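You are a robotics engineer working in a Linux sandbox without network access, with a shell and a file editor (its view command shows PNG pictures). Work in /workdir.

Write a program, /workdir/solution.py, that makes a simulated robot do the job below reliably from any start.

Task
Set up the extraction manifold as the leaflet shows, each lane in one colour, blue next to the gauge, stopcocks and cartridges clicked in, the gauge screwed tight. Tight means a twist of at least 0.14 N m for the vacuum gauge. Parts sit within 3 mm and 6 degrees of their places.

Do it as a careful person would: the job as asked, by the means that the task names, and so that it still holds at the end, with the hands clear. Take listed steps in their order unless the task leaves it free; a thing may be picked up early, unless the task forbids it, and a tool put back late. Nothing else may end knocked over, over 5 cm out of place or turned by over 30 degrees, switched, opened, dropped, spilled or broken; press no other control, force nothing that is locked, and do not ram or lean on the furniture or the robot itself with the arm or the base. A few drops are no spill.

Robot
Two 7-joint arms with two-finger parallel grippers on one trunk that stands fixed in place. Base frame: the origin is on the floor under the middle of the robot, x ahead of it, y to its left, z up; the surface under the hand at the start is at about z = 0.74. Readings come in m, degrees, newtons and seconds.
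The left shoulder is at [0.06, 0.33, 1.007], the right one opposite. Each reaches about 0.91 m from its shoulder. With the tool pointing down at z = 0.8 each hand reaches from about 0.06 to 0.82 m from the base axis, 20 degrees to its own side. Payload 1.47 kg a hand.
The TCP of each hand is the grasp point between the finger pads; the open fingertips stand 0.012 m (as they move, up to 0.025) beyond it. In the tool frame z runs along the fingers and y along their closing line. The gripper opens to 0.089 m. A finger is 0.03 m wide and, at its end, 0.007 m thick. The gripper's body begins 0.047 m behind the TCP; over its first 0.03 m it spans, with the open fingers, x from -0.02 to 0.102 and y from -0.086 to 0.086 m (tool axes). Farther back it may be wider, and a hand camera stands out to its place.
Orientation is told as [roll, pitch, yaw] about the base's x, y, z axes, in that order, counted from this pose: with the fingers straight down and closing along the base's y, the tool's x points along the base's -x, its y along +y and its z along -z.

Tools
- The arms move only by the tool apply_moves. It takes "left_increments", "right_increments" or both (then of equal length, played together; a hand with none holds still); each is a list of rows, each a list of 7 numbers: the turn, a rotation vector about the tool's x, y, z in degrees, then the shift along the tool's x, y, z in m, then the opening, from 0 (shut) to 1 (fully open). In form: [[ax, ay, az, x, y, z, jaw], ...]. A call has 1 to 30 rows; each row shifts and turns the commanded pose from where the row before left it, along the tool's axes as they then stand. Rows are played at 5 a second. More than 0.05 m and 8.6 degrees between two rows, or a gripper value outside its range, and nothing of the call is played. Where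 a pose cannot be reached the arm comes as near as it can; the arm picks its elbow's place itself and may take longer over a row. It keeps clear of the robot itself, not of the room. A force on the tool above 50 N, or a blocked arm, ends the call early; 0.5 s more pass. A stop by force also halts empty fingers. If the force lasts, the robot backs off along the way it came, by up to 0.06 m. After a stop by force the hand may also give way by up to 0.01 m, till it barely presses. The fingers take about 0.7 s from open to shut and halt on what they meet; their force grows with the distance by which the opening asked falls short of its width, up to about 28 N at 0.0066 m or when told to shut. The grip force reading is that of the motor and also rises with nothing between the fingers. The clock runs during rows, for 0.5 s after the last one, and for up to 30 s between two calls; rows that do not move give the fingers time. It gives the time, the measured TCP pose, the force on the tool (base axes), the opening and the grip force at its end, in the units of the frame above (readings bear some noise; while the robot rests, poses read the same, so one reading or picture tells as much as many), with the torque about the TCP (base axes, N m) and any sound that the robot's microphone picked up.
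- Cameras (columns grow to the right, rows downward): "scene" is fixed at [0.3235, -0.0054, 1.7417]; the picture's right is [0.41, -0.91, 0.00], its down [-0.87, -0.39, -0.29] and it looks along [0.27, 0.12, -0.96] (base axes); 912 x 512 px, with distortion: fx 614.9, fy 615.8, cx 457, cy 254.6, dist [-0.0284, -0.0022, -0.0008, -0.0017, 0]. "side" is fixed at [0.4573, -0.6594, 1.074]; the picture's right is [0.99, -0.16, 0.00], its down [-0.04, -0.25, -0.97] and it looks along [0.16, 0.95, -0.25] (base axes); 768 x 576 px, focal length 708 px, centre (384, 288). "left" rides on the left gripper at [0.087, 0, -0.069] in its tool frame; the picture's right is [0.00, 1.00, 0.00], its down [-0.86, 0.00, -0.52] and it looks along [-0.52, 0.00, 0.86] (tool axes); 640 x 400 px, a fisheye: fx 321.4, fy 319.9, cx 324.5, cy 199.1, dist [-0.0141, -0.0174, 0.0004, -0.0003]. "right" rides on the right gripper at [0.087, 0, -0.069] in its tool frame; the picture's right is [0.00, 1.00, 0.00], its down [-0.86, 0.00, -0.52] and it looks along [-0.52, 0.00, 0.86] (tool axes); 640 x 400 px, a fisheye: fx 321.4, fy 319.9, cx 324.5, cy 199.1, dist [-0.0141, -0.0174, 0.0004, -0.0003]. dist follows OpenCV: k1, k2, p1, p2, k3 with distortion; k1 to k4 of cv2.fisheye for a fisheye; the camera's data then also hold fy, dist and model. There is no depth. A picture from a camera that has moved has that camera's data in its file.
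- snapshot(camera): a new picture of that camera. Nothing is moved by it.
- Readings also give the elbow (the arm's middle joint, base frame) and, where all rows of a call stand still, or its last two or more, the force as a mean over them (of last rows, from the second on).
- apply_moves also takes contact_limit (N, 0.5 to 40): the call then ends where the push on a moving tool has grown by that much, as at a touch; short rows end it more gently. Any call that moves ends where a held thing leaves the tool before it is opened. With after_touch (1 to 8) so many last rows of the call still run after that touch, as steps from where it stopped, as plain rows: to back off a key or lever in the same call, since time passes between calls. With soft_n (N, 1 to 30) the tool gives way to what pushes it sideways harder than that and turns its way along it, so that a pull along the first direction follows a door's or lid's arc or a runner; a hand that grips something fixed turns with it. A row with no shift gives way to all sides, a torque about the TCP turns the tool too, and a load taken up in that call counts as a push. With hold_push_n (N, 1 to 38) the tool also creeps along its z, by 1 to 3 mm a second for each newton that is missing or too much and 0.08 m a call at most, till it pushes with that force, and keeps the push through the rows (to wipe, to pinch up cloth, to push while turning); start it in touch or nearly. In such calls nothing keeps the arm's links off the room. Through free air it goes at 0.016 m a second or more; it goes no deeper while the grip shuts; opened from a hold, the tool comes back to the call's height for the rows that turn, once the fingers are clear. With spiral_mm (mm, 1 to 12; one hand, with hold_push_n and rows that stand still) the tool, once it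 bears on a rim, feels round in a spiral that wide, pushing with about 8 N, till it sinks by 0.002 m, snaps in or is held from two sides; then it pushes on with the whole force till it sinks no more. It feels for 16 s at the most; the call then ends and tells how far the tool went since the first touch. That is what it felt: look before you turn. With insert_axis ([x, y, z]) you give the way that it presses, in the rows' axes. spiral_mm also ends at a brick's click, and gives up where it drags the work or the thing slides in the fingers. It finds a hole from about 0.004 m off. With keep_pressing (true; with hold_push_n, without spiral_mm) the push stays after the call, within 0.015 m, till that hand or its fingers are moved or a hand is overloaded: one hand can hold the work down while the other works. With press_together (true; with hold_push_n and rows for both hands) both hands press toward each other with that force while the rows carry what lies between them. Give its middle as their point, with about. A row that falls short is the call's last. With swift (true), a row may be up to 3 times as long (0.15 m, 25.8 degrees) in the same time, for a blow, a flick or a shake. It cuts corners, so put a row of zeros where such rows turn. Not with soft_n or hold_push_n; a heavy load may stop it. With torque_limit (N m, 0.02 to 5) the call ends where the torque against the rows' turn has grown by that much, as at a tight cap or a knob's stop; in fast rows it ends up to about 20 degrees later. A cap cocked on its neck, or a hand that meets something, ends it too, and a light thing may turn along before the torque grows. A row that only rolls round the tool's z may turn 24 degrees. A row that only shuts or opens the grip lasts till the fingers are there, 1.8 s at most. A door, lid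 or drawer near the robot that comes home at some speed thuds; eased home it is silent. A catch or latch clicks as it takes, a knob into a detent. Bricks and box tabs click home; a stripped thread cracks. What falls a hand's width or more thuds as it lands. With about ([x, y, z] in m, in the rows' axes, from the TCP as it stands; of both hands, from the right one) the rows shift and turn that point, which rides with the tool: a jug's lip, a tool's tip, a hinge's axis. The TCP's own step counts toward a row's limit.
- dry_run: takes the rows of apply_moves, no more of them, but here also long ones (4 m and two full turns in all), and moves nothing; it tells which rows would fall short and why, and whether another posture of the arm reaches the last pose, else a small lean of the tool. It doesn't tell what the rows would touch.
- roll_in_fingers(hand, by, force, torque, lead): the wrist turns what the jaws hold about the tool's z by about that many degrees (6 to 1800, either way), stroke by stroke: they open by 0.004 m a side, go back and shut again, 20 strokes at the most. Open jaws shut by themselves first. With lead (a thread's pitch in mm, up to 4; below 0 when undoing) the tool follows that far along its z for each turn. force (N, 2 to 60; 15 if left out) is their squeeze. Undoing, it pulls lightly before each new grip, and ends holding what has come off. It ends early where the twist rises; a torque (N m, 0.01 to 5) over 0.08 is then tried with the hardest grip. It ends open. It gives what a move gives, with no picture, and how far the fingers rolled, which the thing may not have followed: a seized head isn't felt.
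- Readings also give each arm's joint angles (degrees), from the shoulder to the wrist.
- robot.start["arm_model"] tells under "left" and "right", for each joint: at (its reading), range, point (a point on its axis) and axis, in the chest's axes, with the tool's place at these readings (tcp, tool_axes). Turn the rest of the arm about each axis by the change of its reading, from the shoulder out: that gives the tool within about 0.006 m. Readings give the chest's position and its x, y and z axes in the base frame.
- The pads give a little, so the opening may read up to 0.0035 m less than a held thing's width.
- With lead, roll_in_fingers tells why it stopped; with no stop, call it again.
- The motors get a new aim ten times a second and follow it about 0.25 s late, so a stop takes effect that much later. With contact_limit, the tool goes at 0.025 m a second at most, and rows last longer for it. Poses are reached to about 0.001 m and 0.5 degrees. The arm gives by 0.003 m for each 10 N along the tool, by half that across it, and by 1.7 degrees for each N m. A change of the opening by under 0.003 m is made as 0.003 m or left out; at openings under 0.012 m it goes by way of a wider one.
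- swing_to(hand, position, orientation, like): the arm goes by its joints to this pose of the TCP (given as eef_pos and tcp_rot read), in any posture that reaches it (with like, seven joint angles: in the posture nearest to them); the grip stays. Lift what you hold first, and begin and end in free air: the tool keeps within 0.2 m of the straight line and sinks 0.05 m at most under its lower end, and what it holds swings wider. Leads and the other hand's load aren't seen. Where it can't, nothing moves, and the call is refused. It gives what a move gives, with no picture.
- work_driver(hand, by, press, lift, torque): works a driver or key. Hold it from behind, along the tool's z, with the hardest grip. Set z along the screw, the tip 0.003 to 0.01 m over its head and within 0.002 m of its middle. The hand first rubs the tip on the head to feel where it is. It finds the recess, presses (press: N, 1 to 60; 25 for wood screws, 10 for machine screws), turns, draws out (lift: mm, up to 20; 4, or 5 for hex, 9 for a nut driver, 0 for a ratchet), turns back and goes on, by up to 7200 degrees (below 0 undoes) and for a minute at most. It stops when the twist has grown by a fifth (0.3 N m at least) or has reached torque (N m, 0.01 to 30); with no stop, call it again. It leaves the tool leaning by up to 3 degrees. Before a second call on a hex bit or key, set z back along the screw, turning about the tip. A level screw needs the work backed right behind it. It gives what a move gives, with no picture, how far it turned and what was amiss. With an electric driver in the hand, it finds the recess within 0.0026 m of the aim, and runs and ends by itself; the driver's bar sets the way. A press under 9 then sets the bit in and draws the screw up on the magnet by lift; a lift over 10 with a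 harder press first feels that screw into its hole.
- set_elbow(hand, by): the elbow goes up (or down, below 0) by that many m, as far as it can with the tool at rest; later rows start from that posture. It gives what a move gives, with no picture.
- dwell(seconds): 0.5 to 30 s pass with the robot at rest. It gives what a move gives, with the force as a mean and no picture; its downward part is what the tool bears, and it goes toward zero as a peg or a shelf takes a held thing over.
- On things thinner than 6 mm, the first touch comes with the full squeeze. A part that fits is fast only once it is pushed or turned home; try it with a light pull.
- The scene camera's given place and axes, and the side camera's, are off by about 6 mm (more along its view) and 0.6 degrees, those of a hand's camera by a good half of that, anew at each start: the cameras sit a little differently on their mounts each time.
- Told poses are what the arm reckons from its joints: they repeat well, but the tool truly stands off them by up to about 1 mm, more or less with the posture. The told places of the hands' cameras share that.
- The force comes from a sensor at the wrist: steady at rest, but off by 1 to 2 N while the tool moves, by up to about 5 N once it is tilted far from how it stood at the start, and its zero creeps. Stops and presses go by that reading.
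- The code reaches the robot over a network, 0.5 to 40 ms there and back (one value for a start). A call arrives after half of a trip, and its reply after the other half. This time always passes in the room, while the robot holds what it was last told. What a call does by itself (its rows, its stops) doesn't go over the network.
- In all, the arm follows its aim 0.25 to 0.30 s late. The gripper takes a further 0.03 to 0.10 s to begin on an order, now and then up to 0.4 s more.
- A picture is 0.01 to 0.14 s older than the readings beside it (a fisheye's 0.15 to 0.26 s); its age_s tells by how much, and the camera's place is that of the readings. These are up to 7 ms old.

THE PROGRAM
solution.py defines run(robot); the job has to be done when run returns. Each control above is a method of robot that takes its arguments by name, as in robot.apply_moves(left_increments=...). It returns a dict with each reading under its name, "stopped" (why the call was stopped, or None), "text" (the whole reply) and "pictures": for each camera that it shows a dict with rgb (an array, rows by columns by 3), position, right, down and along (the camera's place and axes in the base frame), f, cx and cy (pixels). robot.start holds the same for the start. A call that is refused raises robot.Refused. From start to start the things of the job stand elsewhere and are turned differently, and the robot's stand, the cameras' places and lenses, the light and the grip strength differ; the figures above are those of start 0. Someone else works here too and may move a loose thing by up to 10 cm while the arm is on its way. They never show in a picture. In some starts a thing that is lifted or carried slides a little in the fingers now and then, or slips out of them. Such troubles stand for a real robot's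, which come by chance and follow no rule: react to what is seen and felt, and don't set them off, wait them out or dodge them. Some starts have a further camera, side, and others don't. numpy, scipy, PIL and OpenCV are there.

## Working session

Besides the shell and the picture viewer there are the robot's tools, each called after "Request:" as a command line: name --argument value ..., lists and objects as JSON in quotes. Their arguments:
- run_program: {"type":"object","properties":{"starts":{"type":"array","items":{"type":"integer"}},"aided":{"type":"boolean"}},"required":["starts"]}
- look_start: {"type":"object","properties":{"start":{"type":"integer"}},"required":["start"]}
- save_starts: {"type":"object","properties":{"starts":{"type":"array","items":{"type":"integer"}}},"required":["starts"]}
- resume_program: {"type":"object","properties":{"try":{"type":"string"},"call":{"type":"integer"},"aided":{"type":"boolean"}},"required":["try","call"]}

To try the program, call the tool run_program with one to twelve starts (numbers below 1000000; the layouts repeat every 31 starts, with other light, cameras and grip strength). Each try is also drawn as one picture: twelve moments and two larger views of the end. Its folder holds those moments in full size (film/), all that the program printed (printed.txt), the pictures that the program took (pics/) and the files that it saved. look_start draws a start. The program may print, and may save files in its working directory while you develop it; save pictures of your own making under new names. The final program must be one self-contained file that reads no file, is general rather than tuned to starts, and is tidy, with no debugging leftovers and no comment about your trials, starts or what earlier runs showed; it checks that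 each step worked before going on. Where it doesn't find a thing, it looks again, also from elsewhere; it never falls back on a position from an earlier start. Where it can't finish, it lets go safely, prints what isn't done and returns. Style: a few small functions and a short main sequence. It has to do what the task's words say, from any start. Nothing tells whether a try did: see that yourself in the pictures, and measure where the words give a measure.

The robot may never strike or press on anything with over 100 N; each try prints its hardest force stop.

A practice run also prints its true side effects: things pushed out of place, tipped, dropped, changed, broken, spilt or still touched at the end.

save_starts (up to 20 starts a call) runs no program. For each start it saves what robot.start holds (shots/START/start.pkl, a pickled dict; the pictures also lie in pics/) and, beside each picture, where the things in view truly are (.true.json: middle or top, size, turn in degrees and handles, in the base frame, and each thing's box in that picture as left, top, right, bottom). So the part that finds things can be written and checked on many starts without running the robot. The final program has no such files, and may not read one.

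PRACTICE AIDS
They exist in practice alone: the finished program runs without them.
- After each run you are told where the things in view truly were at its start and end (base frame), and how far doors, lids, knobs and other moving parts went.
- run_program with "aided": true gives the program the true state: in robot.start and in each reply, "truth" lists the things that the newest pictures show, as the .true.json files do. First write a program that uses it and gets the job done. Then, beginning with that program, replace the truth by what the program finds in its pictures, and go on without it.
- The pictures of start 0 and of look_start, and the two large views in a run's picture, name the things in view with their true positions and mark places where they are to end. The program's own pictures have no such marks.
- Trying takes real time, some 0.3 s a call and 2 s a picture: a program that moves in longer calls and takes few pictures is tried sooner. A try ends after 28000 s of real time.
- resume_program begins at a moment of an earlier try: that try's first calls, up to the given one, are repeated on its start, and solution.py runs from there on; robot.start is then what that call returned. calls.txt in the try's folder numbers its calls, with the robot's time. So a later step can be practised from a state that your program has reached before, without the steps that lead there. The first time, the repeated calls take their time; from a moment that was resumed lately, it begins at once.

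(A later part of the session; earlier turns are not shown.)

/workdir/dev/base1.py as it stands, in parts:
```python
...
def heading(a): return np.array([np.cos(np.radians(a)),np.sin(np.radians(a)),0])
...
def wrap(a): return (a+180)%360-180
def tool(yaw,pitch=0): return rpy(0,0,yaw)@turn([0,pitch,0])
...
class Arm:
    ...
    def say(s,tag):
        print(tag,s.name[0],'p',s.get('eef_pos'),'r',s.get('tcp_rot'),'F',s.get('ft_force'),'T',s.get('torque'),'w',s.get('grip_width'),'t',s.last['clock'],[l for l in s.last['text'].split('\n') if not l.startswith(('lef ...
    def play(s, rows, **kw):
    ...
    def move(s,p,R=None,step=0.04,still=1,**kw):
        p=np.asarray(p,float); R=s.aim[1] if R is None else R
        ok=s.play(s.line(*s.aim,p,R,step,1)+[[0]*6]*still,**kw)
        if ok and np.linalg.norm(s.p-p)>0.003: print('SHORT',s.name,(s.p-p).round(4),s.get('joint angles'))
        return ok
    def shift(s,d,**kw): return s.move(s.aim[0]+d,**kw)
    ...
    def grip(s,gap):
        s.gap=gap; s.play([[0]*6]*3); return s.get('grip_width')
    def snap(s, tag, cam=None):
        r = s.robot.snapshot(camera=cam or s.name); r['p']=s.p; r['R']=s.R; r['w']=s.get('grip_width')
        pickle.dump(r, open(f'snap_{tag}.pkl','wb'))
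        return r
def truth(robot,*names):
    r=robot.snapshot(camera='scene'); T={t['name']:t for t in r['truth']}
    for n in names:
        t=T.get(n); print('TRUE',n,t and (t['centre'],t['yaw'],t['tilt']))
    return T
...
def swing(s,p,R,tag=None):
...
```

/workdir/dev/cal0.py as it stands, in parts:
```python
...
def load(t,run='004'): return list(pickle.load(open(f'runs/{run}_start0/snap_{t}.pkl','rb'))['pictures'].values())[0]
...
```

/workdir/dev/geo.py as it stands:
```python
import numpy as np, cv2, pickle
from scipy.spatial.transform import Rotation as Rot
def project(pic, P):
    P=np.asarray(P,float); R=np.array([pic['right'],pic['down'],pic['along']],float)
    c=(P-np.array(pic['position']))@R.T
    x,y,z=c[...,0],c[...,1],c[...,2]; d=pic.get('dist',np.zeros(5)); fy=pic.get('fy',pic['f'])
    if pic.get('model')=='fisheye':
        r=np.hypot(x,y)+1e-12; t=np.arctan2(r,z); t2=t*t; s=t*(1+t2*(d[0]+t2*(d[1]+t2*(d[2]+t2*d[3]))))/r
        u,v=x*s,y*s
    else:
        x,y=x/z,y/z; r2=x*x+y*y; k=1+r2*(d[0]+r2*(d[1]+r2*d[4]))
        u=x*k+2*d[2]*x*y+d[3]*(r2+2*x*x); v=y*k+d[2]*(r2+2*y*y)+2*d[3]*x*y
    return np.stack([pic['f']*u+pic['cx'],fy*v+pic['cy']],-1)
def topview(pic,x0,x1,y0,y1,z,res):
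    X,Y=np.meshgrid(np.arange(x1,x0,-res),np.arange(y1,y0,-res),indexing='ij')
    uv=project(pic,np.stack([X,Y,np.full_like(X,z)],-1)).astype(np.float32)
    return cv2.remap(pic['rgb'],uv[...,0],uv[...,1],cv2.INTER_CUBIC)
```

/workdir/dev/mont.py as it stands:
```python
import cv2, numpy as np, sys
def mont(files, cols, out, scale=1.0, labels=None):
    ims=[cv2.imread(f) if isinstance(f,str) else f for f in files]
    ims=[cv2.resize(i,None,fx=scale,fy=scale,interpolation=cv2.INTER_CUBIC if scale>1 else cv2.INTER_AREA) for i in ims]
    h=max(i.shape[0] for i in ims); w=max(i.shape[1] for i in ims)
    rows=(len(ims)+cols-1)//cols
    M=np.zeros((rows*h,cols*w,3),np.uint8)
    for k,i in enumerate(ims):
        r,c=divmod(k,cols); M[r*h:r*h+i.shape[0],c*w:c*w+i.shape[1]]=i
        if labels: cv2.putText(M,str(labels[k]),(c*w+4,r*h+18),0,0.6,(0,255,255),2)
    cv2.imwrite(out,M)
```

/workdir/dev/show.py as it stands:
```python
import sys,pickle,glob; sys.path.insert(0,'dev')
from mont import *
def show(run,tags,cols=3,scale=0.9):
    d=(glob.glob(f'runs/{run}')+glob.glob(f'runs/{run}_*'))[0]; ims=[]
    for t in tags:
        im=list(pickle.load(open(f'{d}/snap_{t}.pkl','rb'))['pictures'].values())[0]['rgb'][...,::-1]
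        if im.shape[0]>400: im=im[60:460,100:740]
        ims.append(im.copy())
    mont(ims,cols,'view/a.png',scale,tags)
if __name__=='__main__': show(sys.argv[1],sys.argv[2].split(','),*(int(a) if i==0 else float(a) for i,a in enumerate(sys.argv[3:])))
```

View /workdir/view/a.png

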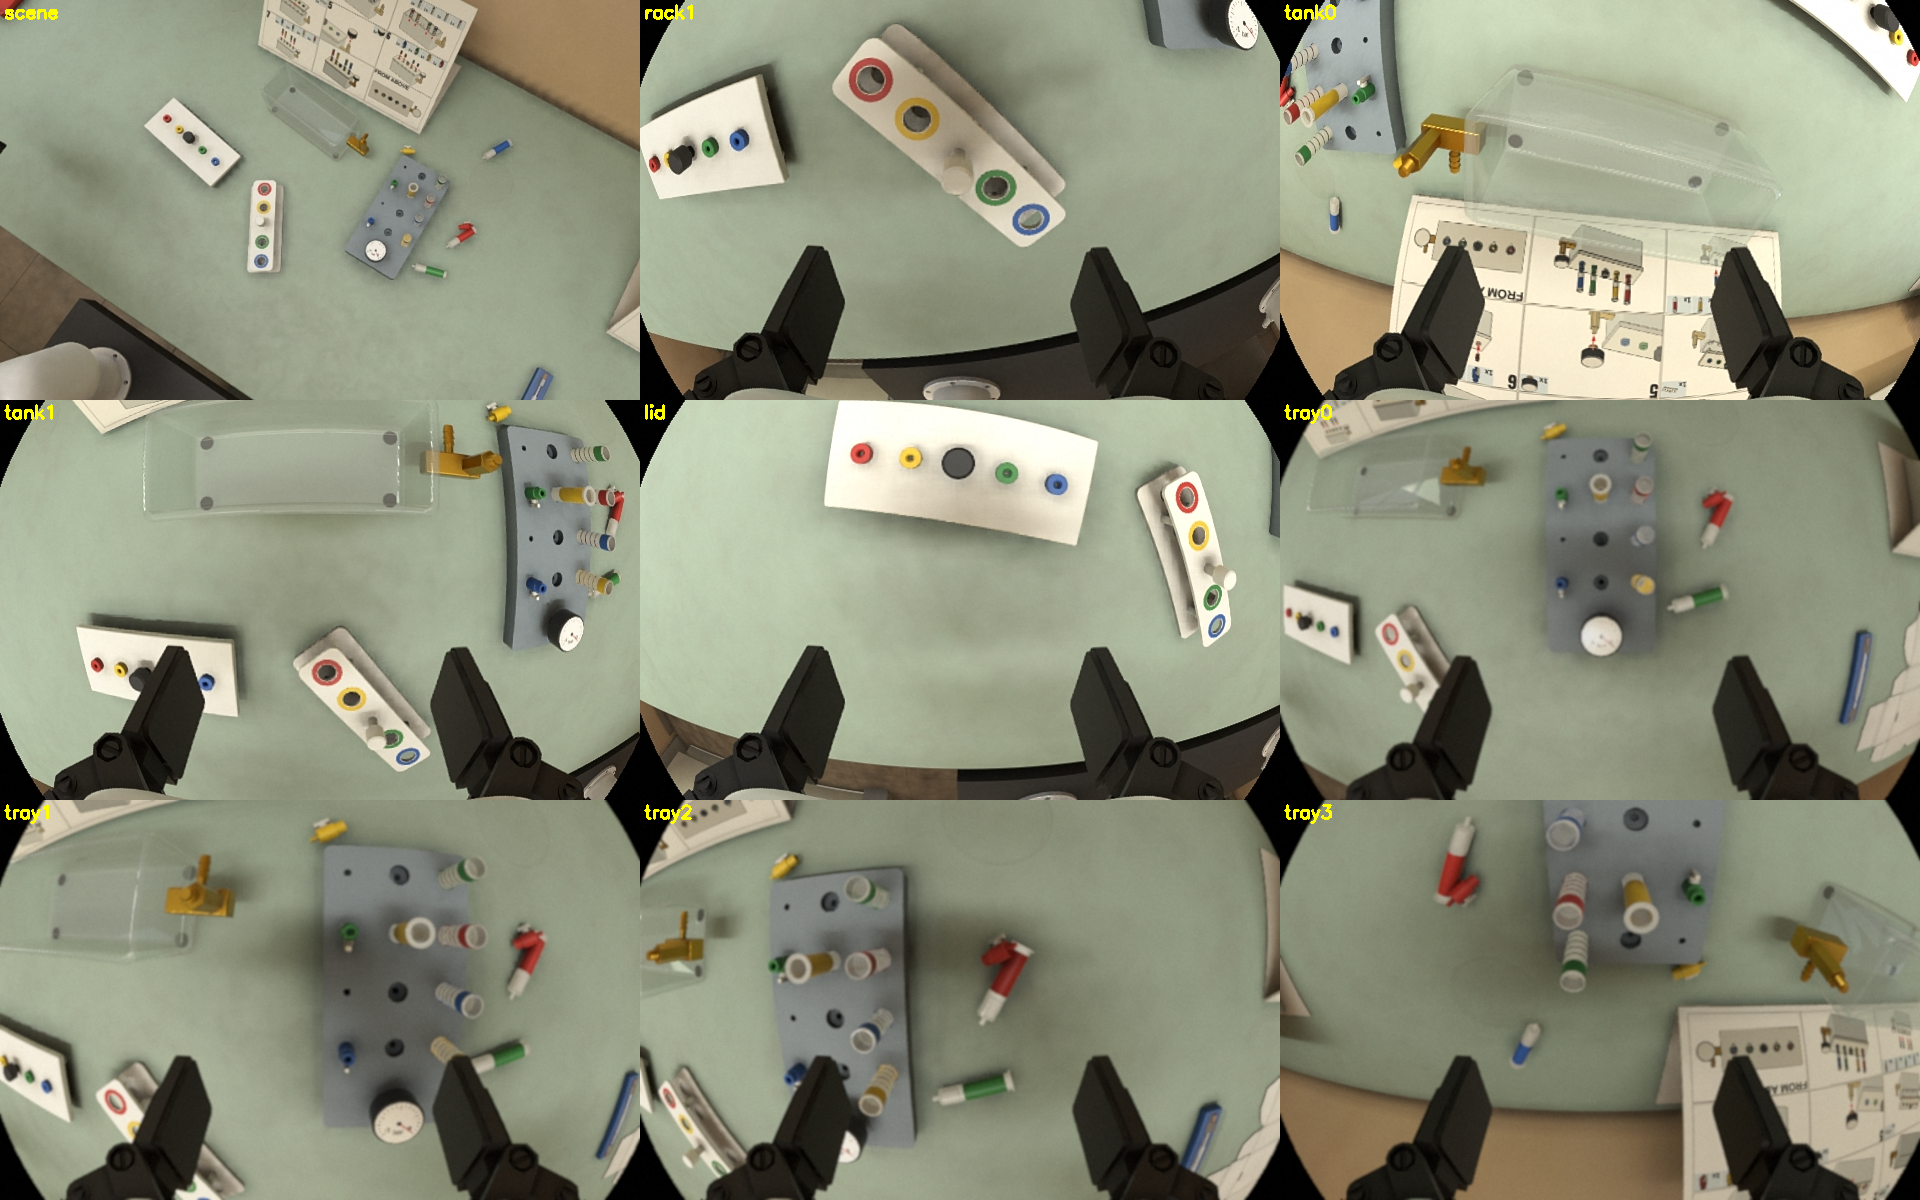

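```bash
cd /workdir && cat dev/e5.py; cat > dev/e7.py <<'EOF'
def home(A,tag,f,**kw):
    A.play([[0]*6]*10,hold_push_n=f,**kw); A.say(tag)
def run(robot):
    L, R = Arm(robot,'left'), Arm(robot,'right')
    L.swing([0.33,0.66,1.0],tool(180)); R.swing([0.33,-0.66,1.0],tool(180))
    T=truth(robot); C=lambda n: np.array([*T[n]['centre'][:2],0])
    ty=T['manifold tank']['yaw']; u=heading(ty); c=C('manifold tank')-0.0245*u
    ly=T['manifold lid']['yaw']; d=wrap(ty-ly); y0=min((ly+k*180 for k in range(-3,4)),key=lambda y:max(abs(y-170),abs(y+d-170)))
    L.gap=0.036; L.swing(C('manifold lid')+UP*0.87,tool(y0)); L.move(C('manifold lid')+UP*0.806); L.grip(0); L.shift(UP*0.13)
    L.swing(c+UP*0.935,tool(y0+d)); L.move(c+UP*0.90); L.move(c+UP*0.883,contact_limit=4,step=0.005); L.say('lid'); L.grip(0.04); L.shift(UP*0.08); L.swing([0.33,0.66,1.0],tool(180))
    T=truth(robot,'manifold lid','manifold tank'); c=C('manifold lid')
    g=C('vacuum gauge'); s=c+0.137*u
    R.gap=0.06; R.swing(g+UP*0.90,tool(180)); R.move(g+UP*0.806); R.grip(0); R.shift(UP*0.14); R.snap('gheld'); R.swing(s+UP*0.945,tool(180)); R.move(s+UP*0.905); R.snap('gabove')
    R.move(s+UP*0.87,contact_limit=4,step=0.005); R.say('gtouch'); home(R,'gspiral',10,spiral_mm=3)
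    for k in range(3):
        R.last=r=robot.roll_in_fingers(hand='right',by=720,force=25,torque=0.2,lead=1.0); R.say('roll'); R.aim=(R.p,R.R); truth(robot,'vacuum gauge')
        if r['stopped']: break
    R.gap=0.06; R.shift(UP*0.07); R.snap('gdone')
    lanes=dict(blue=.074,green=.0355,yellow=-.0355,red=-.074); n=0
    for col in ('yellow','blue','green','red'):
        t=T[col+' stopcock']
        if t['tilt']>3 or n>=2: continue
        n+=1; p=C(col+' stopcock')-0.0035*heading(t['yaw']-90); q=c+lanes[col]*u
        y0=t['yaw']+90; R.gap=0.024
        R.swing(p+UP*0.95,tool(y0+180)); R.move(p+UP*0.83); R.snap('s%d_a'%n); R.move(p+UP*0.795); R.grip(0); R.say('sgrip'); R.shift(UP*0.14); R.snap('s%d_b'%n)
        R.swing(q+UP*0.935,tool(ty-90)); R.move(q+UP*0.915); R.snap('s%d_c'%n); R.move(q+UP*0.88,contact_limit=2,step=0.005); R.say('stouch'); R.snap('s%d_d'%n); truth(robot,col+' stopcock')
        if n==1:
            home(R,'s4',4); home(R,'s8',8); home(R,'s14',14,spiral_mm=3); home(R,'s22',22)
        else: home(R,'s22',22,spiral_mm=3)
        R.snap('s%d_e'%n); truth(robot,col+' stopcock')
        if n==1:
            R.shift(UP*0.002); R.say('relax'); R.play([[0,0,4,0,0,0]]*5,torque_limit=0.15); R.say('twist'); truth(robot,col+' stopcock')
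        R.grip(0.024); R.shift(UP*0.05); R.snap('s%d_f'%n); truth(robot,col+' stopcock')
        t=T[col+' cartridge']
        if t['tilt']<3:
            p=C(col+' cartridge'); R.gap=0.03; R.shift(UP*0.03)
            R.swing(p+UP*0.96,tool(180+45)); R.move(p+UP*0.86); R.snap('c_a'); R.move(p+UP*0.82); R.grip(0); R.say('cgrip'); R.shift(UP*0.16); R.snap('c_b')
            R.swing(q+UP*0.98,tool(ty-90)); R.move(q+UP*0.965); R.snap('c_c'); R.move(q+UP*0.93,contact_limit=2,step=0.005); R.say('ctouch'); truth(robot,col+' cartridge')
            home(R,'c4',4); home(R,'c8',8); home(R,'c14',14,spiral_mm=3); home(R,'c22',22); R.snap('c_e'); R.grip(0.03); R.shift(UP*0.05); truth(robot,col+' cartridge',col+' stopcock')
EOF
cat dev/base1.py dev/e7.py > solution.py
```

```text
def run(robot):
    L, R = Arm(robot,'left'), Arm(robot,'right'); R.gap=0
    tank=np.array([0.459,0.121,0]); u=heading(-45)
    R.play([[0]*6]*3,hold_push_n=8,spiral_mm=3); R.say('spiral'); truth(robot,'vacuum gauge')
    for k in range(4):
        r=robot.roll_in_fingers(hand='right',by=720,force=25,torque=0.2,lead=1.0); R.last=r; R.say('roll'); print([ (k,v) for k,v in r.items() if not k.startswith(('left','right','chest','text','truth'))]); truth(robot,'vacuum gauge','manifold tank')
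        if r['stopped']: break
    R.aim=(R.p,R.R); R.grip(0.06); R.shift(UP*0.05)
    R.move(tank+UP*0.94,tool(-135),still=3); R.snap('top')
    # standing stopcock
    p=np.array([0.635,-0.003,0]); p[0]+=0.0035
    R.grip(0.024); R.over(p+UP*0.83,tool(-180),0.96); R.play([[0]*6]*2); R.snap('pre'); R.move(p+UP*(0.769+0.0255),contact_limit=4); print(R.grip(0)); R.shift(UP*0.03,step=0.01)
    g=tank-0.074*u; R.over(g+UP*0.90,tool(-135),0.96); R.play([[0]*6]*2); R.snap('stop'); R.snap('stops','side')
    R.move(g+UP*0.87,contact_limit=3); R.say('on'); truth(robot,'red stopcock')
    for f in (6,10,15,20):
        R.shift(-UP*0.01,contact_limit=f); R.say('push%d'%f)
    truth(robot,'red stopcock')
```

Request:
run_program --starts '[12,20]' --aided true

```text
start 12: the program ran to its end; ended at 255 s after 95 calls; force stops 0; side effects: none; picture: runs/009_start12/film.png
truly, at the start (base frame, m): manifold tank middle [0.463, 0.111, 0.795], turned 99.0 degrees; tube rack middle [0.635, 0.106, 0.778], turned 87.0 degrees; manifold lid middle [0.684, 0.274, 0.768], turned -176.0 degrees; red collection tube middle [0.739, -0.222, 0.78], turned 91.0 degrees; yellow collection tube middle [0.647, -0.224, 0.78], turned 91.0 degrees; green collection tube middle [0.785, -0.221, 0.78], turned 91.0 degrees; blue collection tube middle [0.693, -0.223, 0.78], turned 91.0 degrees; red stopcock middle [0.717, -0.252, 0.745], turned -87.0 degrees; red cartridge middle [0.668, -0.272, 0.748], turned 107.0 degrees; yellow stopcock middle [0.78, -0.141, 0.77], turned -89.0 degrees; yellow cartridge middle [0.738, -0.182, 0.781], turned 91.0 degrees; green stopcock middle [0.734, -0.142, 0.77], turned -89.0 degrees; green cartridge middle [0.684, -0.352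, 0.748], turned -67.0 degrees; blue stopcock middle [0.642, -0.144, 0.77], turned -89.0 degrees; blue cartridge middle [0.764, -0.335, 0.748], turned -107.0 degrees; vacuum gauge middle [0.596, -0.185, 0.78], turned -89.0 degrees
truly, at the end (base frame, m): manifold tank middle [0.455, 0.114, 0.795], turned 95.0 degrees; tube rack middle [0.635, 0.106, 0.778], turned 87.0 degrees; manifold lid middle [0.457, 0.091, 0.848], turned 96.0 degrees; red collection tube middle [0.739, -0.222, 0.78], turned 91.0 degrees; yellow collection tube middle [0.647, -0.224, 0.78], turned 91.0 degrees; green collection tube middle [0.785, -0.221, 0.78], turned 91.0 degrees; blue collection tube middle [0.693, -0.223, 0.78], turned 91.0 degrees; red stopcock middle [0.717, -0.252, 0.745], turned -87.0 degrees; red cartridge middle [0.668, -0.272, 0.748], turned 107.0 degrees; yellow stopcock middle [0.779, -0.141, 0.77], turned -89.0 degrees; yellow cartridge middle [0.501, 0.026, 0.857], turned 31.0 degrees; green stopcock middle [0.733, -0.142, 0.77], turned -89.0 degrees; green cartridge middle [0.684, -0.352, 0.748], turned -67.0 degrees; blue stopcock middle [0.453, 0.164, 0.867], turned 99.0 degrees; blue cartridge middle [0.764, -0.335, 0.748], turned -107.0 degrees; vacuum gauge middle [0.444, 0.226, 0.858], turned -86.0 degrees
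41, 0.77], -89.0, 0)
SHORT right [-0.0035  0.0002 -0.0141] [41.7, 17.6, 1.5, 97.2, -0.5, 65.2, -125.9]
noik None
SHORT right [-0.0024 -0.0003 -0.0131] [14.7, 53.8, -4.6, 56.3, 4.0, 70.1, -158.5]
SHORT right [-0.0025  0.0002 -0.0121] [14.6, 55.9, -4.0, 58.9, 3.7, 65.2, -158.4]
cgrip r p [0.7356, -0.1817, 0.8074] r [0.0, 0.0, -10.9] F [-0.2, 0.2, 0.0] T [-0.04, -0.02, 0.0] w 0.0178 t 193.8 []
SHORT right [-0.003   0.001  -0.0125] [13.2, 60.1, -3.2, 24.9, 2.8, 94.8, -157.3]
None r clock 197.8 [-0.4 -0.1 -0.9] [-0.4 -0.1 -0.9] dq [-1. -0.  2.  0. -1. -0.  1.] 
ctouch r p [0.4716, 0.054, 0.9302] r [-0.2, -0.2, 9.0] F [0.0, 0.2, -0.1] T [-0.05, 0.01, 0.02] w 0.0175 t 201.0 []
TRUE yellow cartridge ([0.474, 0.055, 0.904], 111.0, 1)
c4 r p [0.4718, 0.0541, 0.9115] r [-0.2, -0.3, 9.0] F [-0.1, 0.1, 1.0] T [-0.01, -0.01, -0.01] w 0.0175 t 203.6 []
c8 r p [0.473, 0.0552, 0.9112] r [0.0, -0.7, 9.0] F [0.3, -0.2, 7.7] T [-0.02, -0.03, 0.01] w 0.0178 t 206.2 []
c14 r p [0.4729, 0.0575, 0.9098] r [0.2, -0.2, 9.7] F [-1.7, -2.2, 8.9] T [-0.2, 0.07, -0.01] w 0.0171 t 222.9 ['the right tool went since the first touch: [-0.0001, 0.0024, -0.0012]']
c22 r p [0.4765, 0.0593, 0.9093] r [0.2, -0.7, 8.6] F [-0.8, -3.2, 21.3] T [-0.26, 0.07, -0.01] w 0.0175 t 225.5 []
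SHORT right [-0.0039 -0.0013 -0.0165] [38.8, 19.5, 5.3, 95.9, -2.1, 64.5, -144.0]
TRUE yellow cartridge ([0.477, 0.058, 0.885], 121.0, 0)
TRUE yellow stopcock ([0.78, -0.141, 0.77], -89.0, 0)
None r clock 232.5 [ 0.4  0.  -0.2] [ 0.4  0.  -0.2] dq [ 0.  0. -0. -0.  0. -0. -0.] 
sgrip r p [0.6452, -0.1439, 0.7951] r [0.0, 0.1, -179.0] F [0.5, 0.1, 0.7] T [-0.02, 0.05, 0.0] w 0.0129 t 236.4 []
None r clock 241.8 [0.4 0.  0.2] [0.4 0.  0.2] dq [-2.  0.  2. -0. -2.  0.  1.] 
stouch r p [0.454, 0.1625, 0.898] r [-0.2, -0.1, 9.2] F [0.2, 0.0, 0.6] T [-0.05, 0.02, 0.01] w 0.0129 t 244.6 ["stopped in row 6 (right hand): the force on the tool changed by as much as was asked; the commanded pose now lies on the row's line, as far along as the tool got"]
TRUE blue stopcock ([0.458, 0.163, 0.874], 99.0, 0)
s22 r p [0.4494, 0.1638, 0.8903] r [0.1, -0.3, 8.9] F [0.2, -0.3, 1.9] T [0.03, -0.05, 0.01] w 0.0129 t 252.0 ['the right tool went since the first touch: [-0.0051, 0.001, -0.0077]', 'heard: snap', 'stopped in row 10 (right hand): it sank and bears again, or is held from two sides; the commanded pose is now the measured one']
TRUE blue stopcock ([0.453, 0.164, 0.867], 99.0, 0)
TRUE blue stopcock ([0.453, 0.164, 0.867], 99.0, 0)

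start 20: the program ran to its end; ended at 206 s after 75 calls; force stops 0; side effects: none; picture: runs/009_start20/film.png
truly, at the start (base frame, m): manifold tank middle [0.414, 0.076, 0.795], turned 72.0 degrees; tube rack middle [0.736, 0.253, 0.778], turned 70.0 degrees; manifold lid middle [0.519, 0.356, 0.768], turned 91.0 degrees; red collection tube middle [0.696, -0.035, 0.78], turned 97.0 degrees; yellow collection tube middle [0.605, -0.046, 0.78], turned 97.0 degrees; green collection tube middle [0.742, -0.029, 0.78], turned 97.0 degrees; blue collection tube middle [0.651, -0.041, 0.78], turned 97.0 degrees; red stopcock middle [0.637, 0.038, 0.77], turned -83.0 degrees; red cartridge middle [0.739, -0.234, 0.748], turned -152.0 degrees; yellow stopcock middle [0.728, 0.05, 0.77], turned -83.0 degrees; yellow cartridge middle [0.739, -0.107, 0.748], turned -173.0 degrees; green stopcock middle [0.683, 0.044, 0.77], turned -83.0 degrees; green cartridge middle [0.534, -0.127, 0.748], turned -136.0 degrees; blue stopcock middle [0.591, 0.033, 0.77], turned -83.0 degrees; blue cartridge middle [0.665, -0.166, 0.748], turned 179.0 degrees; vacuum gauge middle [0.55, -0.013, 0.78], turned -83.0 degrees
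truly, at the end (base frame, m): manifold tank middle [0.421, 0.083, 0.795], turned 75.0 degrees; tube rack middle [0.736, 0.253, 0.778], turned 70.0 degrees; manifold lid middle [0.414, 0.061, 0.848], turned 75.0 degrees; red collection tube middle [0.696, -0.035, 0.78], turned 97.0 degrees; yellow collection tube middle [0.604, -0.047, 0.78], turned 97.0 degrees; green collection tube middle [0.741, -0.029, 0.78], turned 97.0 degrees; blue collection tube middle [0.65, -0.041, 0.78], turned 97.0 degrees; red stopcock middle [0.636, 0.038, 0.77], turned -83.0 degrees; red cartridge middle [0.739, -0.234, 0.748], turned -152.0 degrees; yellow stopcock middle [0.727, 0.05, 0.77], turned -83.0 degrees; yellow cartridge middle [0.739, -0.107, 0.748], turned -173.0 degrees; green stopcock middle [0.682, 0.044, 0.77], turned -83.0 degrees; green cartridge middle [0.534, -0.127, 0.748], turned -136.0 degrees; blue stopcock middle [0.437, 0.108, 0.855], turned 41.0 degrees; blue cartridge middle [0.665, -0.166, 0.748], turned 179.0 degrees; vacuum gauge middle [0.451, 0.192, 0.858], turned -72.0 degrees
0, 0.0] w 0.0 t 142.6 []
SHORT right [-0.1032  0.0482 -0.0499] [33.3, 67.1, 15.5, 26.7, -14.2, 87.2, -19.5]
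None r clock 146.2 [-0.1 -0.4  0.1] [-0.1 -0.4  0.1] dq [-4. -0.  4.  0. -0. -0.  0.] 
stouch r p [0.3961, 0.0194, 0.8823] r [0.1, 0.0, -18.1] F [-0.2, -0.3, 0.9] T [-0.01, 0.01, 0.0] w 0.0 t 149.6 ["stopped in row 9 (right hand): the force on the tool changed by as much as was asked; the commanded pose now lies on the row's line, as far along as the tool got"]
TRUE yellow stopcock ([0.728, 0.05, 0.77], -83.0, 0)
s4 r p [0.3964, 0.0197, 0.8823] r [0.1, 0.0, -18.1] F [-1.3, -1.4, 4.2] T [-0.03, 0.02, 0.0] w 0.0 t 152.1 []
s8 r p [0.3972, 0.02, 0.8821] r [0.4, -0.2, -18.1] F [-0.9, -1.2, 8.0] T [0.0, 0.01, 0.0] w 0.0 t 154.6 []
s14 r p [0.3963, 0.0244, 0.8822] r [0.1, -0.1, -19.4] F [-4.8, -1.2, 8.9] T [-0.03, 0.01, 0.0] w 0.0 t 171.4 ['the right tool went since the first touch: [-0.0007, 0.004, 0.0]']
s22 r p [0.3965, 0.0244, 0.8821] r [0.3, -0.2, -18.8] F [-8.4, -6.0, 21.5] T [-0.13, 0.07, -0.03] w 0.0 t 173.9 []
TRUE yellow stopcock ([0.728, 0.05, 0.77], -83.0, 0)
relax r p [0.3966, 0.0244, 0.8821] r [0.3, -0.2, -18.8] F [-7.0, -4.6, 17.7] T [-0.09, 0.06, -0.02] w 0.0 t 174.8 []
twist r p [0.3981, 0.0264, 0.8821] r [0.5, 0.0, -38.5] F [-2.7, 0.2, 14.7] T [-0.04, -0.03, 0.04] w 0.0 t 176.8 []
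TRUE yellow stopcock ([0.728, 0.05, 0.77], -83.0, 0)
SHORT right [ 0.0022 -0.001  -0.0102] [41.2, 6.2, 5.2, 116.9, -0.6, 56.9, -94.6]
TRUE yellow stopcock ([0.728, 0.05, 0.77], -83.0, 0)
None r clock 183.4 [0.5 0.1 0.2] [0.5 0.1 0.2] dq [ 0.  0. -0. -0.  0.  0. -0.] 
sgrip r p [0.5946, 0.0339, 0.7952] r [0.1, 0.0, -173.0] F [0.0, 0.0, 0.2] T [-0.01, -0.03, 0.0] w 0.0133 t 187.3 []
None r clock 192.2 [-0.3  0.1 -0.4] [-0.3  0.1 -0.4] dq [-2. -0.  3.  0. -1. -0.  1.] 
stouch r p [0.4295, 0.1224, 0.8967] r [0.0, 0.0, -17.8] F [-0.4, -0.3, -0.2] T [-0.06, 0.02, 0.01] w 0.0127 t 194.9 ["stopped in row 6 (right hand): the force on the tool changed by as much as was asked; the commanded pose now lies on the row's line, as far along as the tool got"]
TRUE blue stopcock ([0.434, 0.122, 0.872], 86.0, 1)
s22 r p [0.4222, 0.1211, 0.8895] r [0.2, -0.3, -18.5] F [-0.6, -2.7, 8.6] T [-0.12, 0.03, 0.01] w 0.0127 t 203.3 ['the right tool went since the first touch: [-0.0074, -0.0017, -0.0015]']
TRUE blue stopcock ([0.426, 0.121, 0.866], 85.0, 2)
SHORT right [-0.0016  0.0003 -0.0056] [47.4, 22.2, 4.6, 93.4, -1.8, 64.3, -109.0]
TRUE blue stopcock ([0.437, 0.108, 0.855], 41.0, 90)
```

```bash
cd /workdir && head -c 4200 runs/009_start12/printed.txt | cut -c1-420; echo; echo ======; head -c 3000 runs/009_start20/printed.txt | cut -c1-420; python3 dev/show.py 009_start12 gheld,gabove,gdone,s2_a,s2_b,s2_c,s2_d,s2_e,s2_f 3 1.0
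```

```text
None l clock 2.6 [-1.4  0.3 -0.5] [-1.4  0.3 -0.5] dq [ 1. -0. -1.  0. -0. -0. -0.] 
None r clock 5.8 [-0.1 -0.3 -0.4] [-0.1 -0.3 -0.4] dq [ 2.  0. -2.  0. -0. -0.  1.] 
None l clock 7.8 [ 0.2 -1.1 -0.5] [ 0.2 -1.1 -0.5] dq [-0.  0.  0. -0.  0.  0. -0.] 
None l clock 13.8 [-0.8 -0.7 -0.2] [-0.8 -0.7 -0.2] dq [-1. -0.  1.  0. -0. -0.  0.] 
lid l p [0.4669, 0.0885, 0.8959] r [0.0, -0.1, 99.2] F [-0.1, 2.1, -1.6] T [0.06, 0.05, -0.01] w 0.022 t 16.0 ["stopped in row 3 (left hand): the force on the tool changed by as much as was asked; the commanded pose now lies on the row's line, as far along as the tool got"]
None l clock 21.7 [ 0.2 -0.5 -0.1] [ 0.2 -0.5 -0.1] dq [ 1. -0. -1.  0. -0. -0.  0.] 
TRUE manifold lid ([0.466, 0.089, 0.848], 98.0, 0)
TRUE manifold tank ([0.463, 0.111, 0.795], 99.0, 0)
None r clock 24.6 [ 0.1 -1.3  0.7] [ 0.1 -1.3  0.7] dq [-1.  0.  1. -0. -0.  0.  0.] 
None r clock 31.8 [ 0.4  0.5 -0.7] [ 0.4  0.5 -0.7] dq [-0.  0.  0. -1. -0.  0.  0.] 
gtouch r p [0.4457, 0.2233, 0.8872] r [0.1, 0.0, 179.9] F [0.7, -2.4, 0.8] T [0.01, 0.01, 0.0] w 0.042 t 34.7 ["stopped in row 6 (right hand): the force on the tool changed by as much as was asked; the commanded pose now lies on the row's line, as far along as the tool got"]
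gspiral r p [0.4443, 0.2277, 0.8862] r [0.5, 0.4, 176.3] F [0.8, -9.7, 6.9] T [-0.27, -0.03, 0.04] w 0.042 t 51.9 ['the right tool went since the first touch: [-0.0011, 0.0045, -0.0011]']
roll r p [0.4442, 0.2257, 0.8859] r [-0.2, 0.0, 176.2] F [0.1, 0.0, -0.4] T [-0.02, 0.0, 0.0] w 0.0616 t 104.0 ['fingers rolled: 720.0', 'strokes: 6']
TRUE vacuum gauge ([0.444, 0.226, 0.859], -92.0, 0)
roll r p [0.4442, 0.2259, 0.8856] r [0.1, 0.4, -122.4] F [0.1, 0.1, 0.3] T [-0.02, -0.01, -0.01] w 0.0623 t 141.6 ['fingers rolled: 341.0', 'strokes: 5', 'stopped: the twist at the wrist rose to the torque asked for']
TRUE vacuum gauge ([0.444, 0.226, 0.858], -86.0, 0)
noik None
SHORT right [-0.0405  0.042   0.0134] [17.2, 72.8, 7.6, 22.5, -7.1, 84.5, -37.5]
SHORT right [-0.0403  0.0426  0.0144] [17.8, 69.0, 2.7, 35.0, -2.4, 75.5, -38.2]
sgrip r p [0.7433, -0.0983, 0.8093] r [0.2, 0.5, -122.4] F [0.1, 0.3, -0.4] T [-0.06, 0.02, 0.0] w 0.0 t 148.8 []
SHORT right [-0.0423  0.0417 -0.0791] [17.9, 68.3, 2.8, 28.8, -2.4, 82.5, -38.4]
None r clock 152.8 [-0.2 -0.1 -0.1] [-0.2 -0.1 -0.1] dq [-1. -0.  1.  0. -1. -0.  0.] 
stouch r p [0.4721, 0.054, 0.8824] r [0.1, -0.1, 9.0] F [-0.1, -0.4, 0.4] T [0.02, 0.01, 0.01] w 0.0 t 156.2 ["stopped in row 9 (right hand): the force on the tool changed by as much as was asked; the commanded pose now lies on the row's line, as far along as the tool got"]
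TRUE yellow stopcock ([0.78, -0.141, 0.77], -89.0, 0)
s4 r p [0.4722, 0.0542, 0.8824] r [0.1, -0.1, 9.1] F [-1.1, -0.8, 3.8] T [-0.07, 0.07, 0.01] w 0.0 t 158.9 []
s8 r p [0.4723, 0.0542, 0.8824] r [0.1, -0.1, 9.1] F [-2.5, -2.0, 7.0] T [-0.1, 0.12, 0.04] w 0.0 t 161.5 []
s14 r p [0.4719, 0.0498, 0.8823] r [0.2, -0.4, 8.9] F [1.8, -0.4, 7.7] T [-0.03, 0.09, -0.02] w 0.0 t 178.3 ['the right tool went since the first touch: [-0.0002, -0.0045, 0.0001]']
s22 r p [0.472, 0.0498, 0.8823] r [0.4, -0.2, 8.9] F [-3.6, -6.4, 22.1] T [-0.13, 0.37, 0.01] w 0.0 t 180.9 []
TRUE yellow stopcock ([0.78, -0.141, 0.77], -89.0, 0)
relax r p [0.4717, 0.0496, 0.8823] r [0.3, -0.3, 8.8] F [-1.8, -6.0, 19.5] T [-0.2, 0.29, 0.04] w 0.0 t 181.9 []
twist r p [0.4721, 0.0489, 0.8823] r [0.3, -0.4, -10.9] F [-2.6, -6.4, 19.9] T [-0.14, 0.24, 0.12] w 0.0 t 183.9 []
TRUE yellow stopcock ([0.78, -0.141, 0.77], -89.0, 0)
SHORT right [-0.003   0.0001 -0.0136] [41.9, 19.0, 1.1, 100.2, -0.4, 60.8, -126.0]
TRUE yellow stopcock ([0.78, -0.141, 0.77], -89.0, 0)
SHORT right [-0.0035  0.0002 -0.0141] [41.7, 17.6, 1.5, 97.2, -0.5, 65.2, -125.9]
noik None
SHORT right [-0.0024 -0.0003 -0.0131] [14.7, 53.8, -4.6, 56.3, 4.0, 70.1, -158.5]
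SHORT right [-0.0025  0.0002 -0.0121] [14.6, 55.9, -4.0, 58.9, 3.7, 65.2, -158.4]
cgrip r p [0.7356, -0.1817, 0.8074] r [0.0, 0.0, -10.9] F [-0.2, 0.2, 0.0] T [-0.04, -0.02, 0.0] w 0.0178 t 193.8 []
SHORT right [-0.003   0.001  -0.0125] [13.2, 60.1, -3.2, 24.9, 2.8, 94.8, -157.3]
None r clock 197.8 [-0.4 -0.1 -0.9] [-0.4 -0.1 -0.9] dq [-1. -

======
None l clock 3.1 [ 0.3  0.  -0.3] [ 0.3  0.  -0.3] dq [ 1.  0. -0.  0. -0. -0.  0.] 
None r clock 6.4 [-0.4 -0.2  0.3] [-0.4 -0.2  0.3] dq [ 0. -0. -0.  0.  0. -0. -0.] 
None l clock 8.9 [-0.2  1.2 -0.3] [-0.2  1.2 -0.3] dq [-1.  0.  0.  0.  0. -0. -0.] 
None l clock 15.1 [-0.3  0.2 -0.3] [-0.3  0.2 -0.3] dq [-1. -0.  1.  0.  0. -0.  0.] 
lid l p [0.4068, 0.0528, 0.8862] r [-0.1, -0.2, 72.0] F [0.0, 0.1, -2.1] T [-0.02, 0.0, 0.01] w 0.022 t 17.6 ["stopped in row 5 (left hand): the force on the tool changed by as much as was asked; the commanded pose now lies on the row's line, as far along as the tool got"]
None l clock 23.3 [ 0.9 -0.5 -0.2] [ 0.9 -0.5 -0.2] dq [ 1.  0. -1. -0. -0.  0.  0.] 
TRUE manifold lid ([0.407, 0.053, 0.848], 72.0, 0)
TRUE manifold tank ([0.414, 0.076, 0.795], 72.0, 0)
None r clock 25.8 [-0.7  0.8  0. ] [-0.7  0.8  0. ] dq [-0.  0.  0. -0. -0.  0.  0.] 
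None r clock 31.4 [0.5 0.  0.3] [0.5 0.  0.3] dq [-1.  0.  1. -1. -1.  0.  0.] 
gtouch r p [0.4487, 0.1833, 0.893] r [0.1, -0.1, -180.0] F [0.0, -0.1, -1.0] T [0.01, 0.01, -0.01] w 0.0415 t 33.9 ["stopped in row 5 (right hand): the force on the tool changed by as much as was asked; the commanded pose now lies on the row's line, as far along as the tool got"]
gspiral r p [0.4488, 0.1915, 0.8865] r [-0.5, 0.6, 177.2] F [-1.4, -3.9, 8.8] T [-0.01, -0.05, -0.02] w 0.0415 t 47.9 ['the right tool went since the first touch: [0.0005, 0.0083, -0.0007]']
roll r p [0.4499, 0.1915, 0.8852] r [0.0, 0.0, 176.7] F [0.2, 0.2, 0.0] T [-0.03, 0.02, 0.0] w 0.0611 t 99.5 ['fingers rolled: 720.0', 'strokes: 6']
TRUE vacuum gauge ([0.45, 0.192, 0.859], -84.0, 0)
roll r p [0.4503, 0.1913, 0.8853] r [-0.1, -0.1, -120.1] F [0.0, 0.0, 0.0] T [-0.01, -0.01, 0.01] w 0.0617 t 136.6 ['fingers rolled: 343.0', 'strokes: 5', 'stopped: the twist at the wrist rose to the torque asked for']
TRUE vacuum gauge ([0.451, 0.191, 0.858], -72.0, 0)
noik None
SHORT right [-0.101   0.0501  0.0448] [34.6, 70.6, 12.7, 21.6, -11.8, 88.3, -20.5]
SHORT right [-0.1012  0.0495  0.0452] [31.6, 65.7, 16.0, 37.0, -14.8, 78.7, -18.4]
sgrip r p [0.6298, 0.0999, 0.8392] r [-0.1, -0.1, -120.3] F [0.0, 0.1, -0.1] T [-0.01, 0.0, 0.0] w 0.0 t 142.6 []
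SHORT right [-0.1032  0.0482 -0.0499] [33.3, 67.1, 15.5, 26.7, -14.2, 87.2, -19.5]
None r clock 146.2 [-0.1 -0.4  0.1] [-0.1 -0.4  0.1] dq [-4. -0.  4.  0. -0. -0.  0.] 
stouch r p [0.3961, 0.0194, 0.8823] r [0.1, 0.0, -18.1] F [-0.2, -0.3, 0.9] T [-0.01, 0.01, 0.0] w 0.0 t 149.6 ["stopped in row 9 (right hand): the force on the tool changed by as much as was asked; the commanded pose now lies on the row's line, as far along as the tool got"]
TRUE yellow stopcock ([0.728, 0.05, 0.77], -83.0, 0)
s4 r p [0.3964, 0.0197, 0.8823] r [0.1, 0.0, -18.1] F [-1.3, -1.4, 4.2] T [-0.03, 0.02, 0.0] w 0.0 t 152.1 []
s8 r p [0.3972, 0.02, 0.8821] r [0.4, -0.2, -18.1] F [-0.9, -1.2, 8.0] T [0.0, 0.01, 0.0] w 0.0 t 154.6 []
s14 r p [0.3963, 0.0244, 0.8822] r [0.1, -0.1, -19.4] F [-4.8, -1.2, 8.9] T [-0.
```

View /workdir/view/a.png

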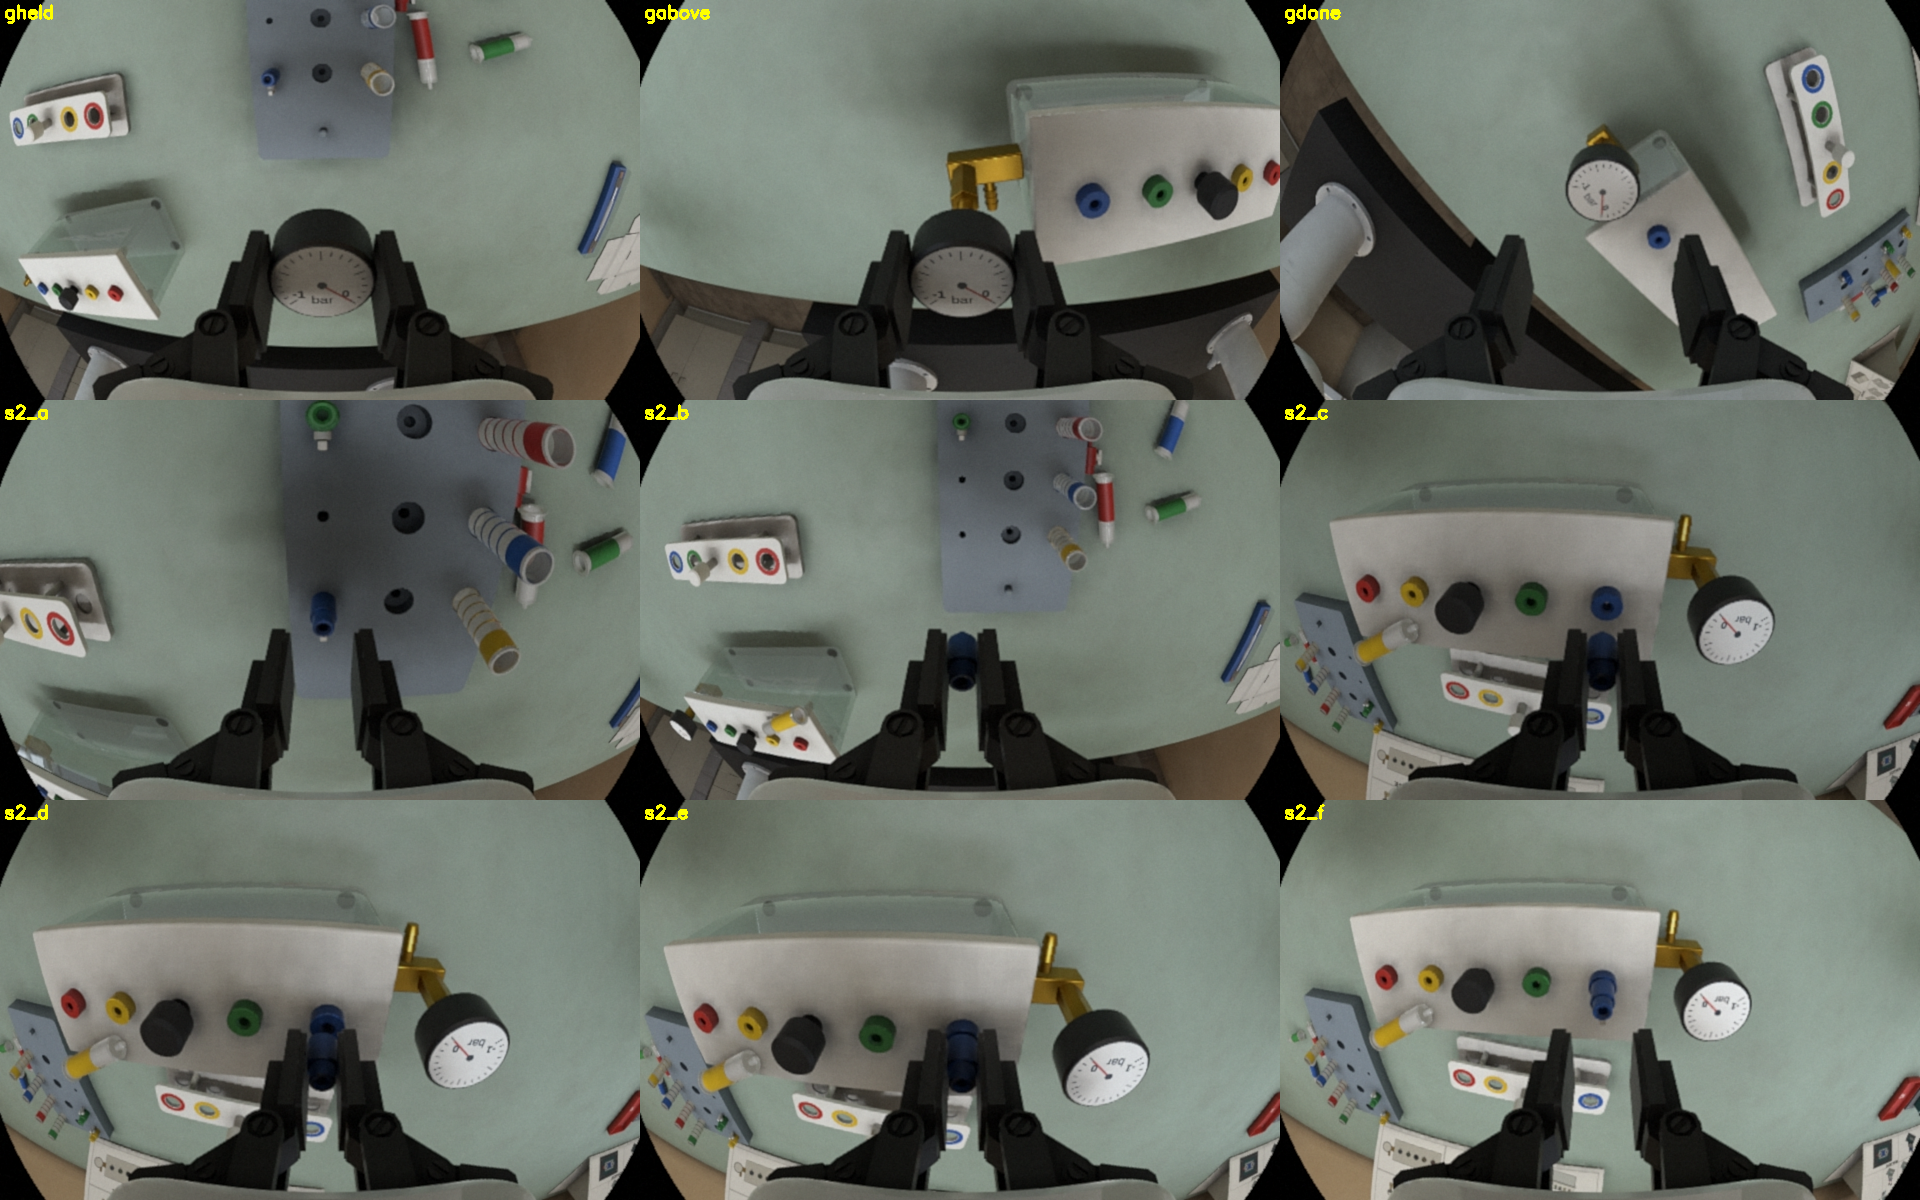

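```bash
cd /workdir && python3 - <<'EOF'
import pickle,sys,cv2,numpy as np,glob
sys.path.insert(0,'dev')
from mont import mont
from geo import project
d=pickle.load(open('shots/0/start.pkl','rb'))
for n in ('left','right'):
    print([j['range'] for j in d['arm_model'][n]['joints']] if 'joints' in d['arm_model'][n] else d['arm_model'][n].keys())
ims=[];lab=[]
for f in sorted(glob.glob('runs/008_*/snap_tray[12].pkl'))+sorted(glob.glob('runs/009_start12/snap_s2_[af].pkl'))+sorted(glob.glob('runs/009_start12/snap_c_*.pkl')):
    r=pickle.load(open(f,'rb')); pic=list(r['pictures'].values())[0]
    for t in r['truth']:
        if 'stopcock' in t['name']:
            dist=np.linalg.norm(np.array(t['centre'])-pic['position']); uv=project(pic,t['centre'])
            if dist<0.245 and 40<uv[0]<600 and 30<uv[1]<330:
                s=0.025/dist*321
                M=np.array([[s/100,0,uv[0]-s],[0,s/100,uv[1]-s]])
                ims.append(cv2.warpAffine(pic['rgb'][...,::-1],M,(200,200),flags=cv2.INTER_CUBIC|cv2.WARP_INVERSE_MAP)); lab.append('%s z%d'%(f.split('start')[1].split('/')[0],t['centre'][2]*1000))
print(len(ims)); mont(ims[:36],9,'view/a.png',1.0,lab)
print([t for t in r['truth'] if 'stopcock' in t['name']][0])
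EOF
```

```text
dict_keys(['at', 'range', 'point', 'axis', 'slides', 'tcp', 'tool_axes'])
dict_keys(['at', 'range', 'point', 'axis', 'slides', 'tcp', 'tool_axes'])
18
{'name': 'red stopcock', 'centre': [0.717, -0.252, 0.745], 'size': [0.013, 0.02, 0.031], 'yaw': -87.0, 'tilt': 90, 'foot_top_z': [0.736, 0.755]}
```

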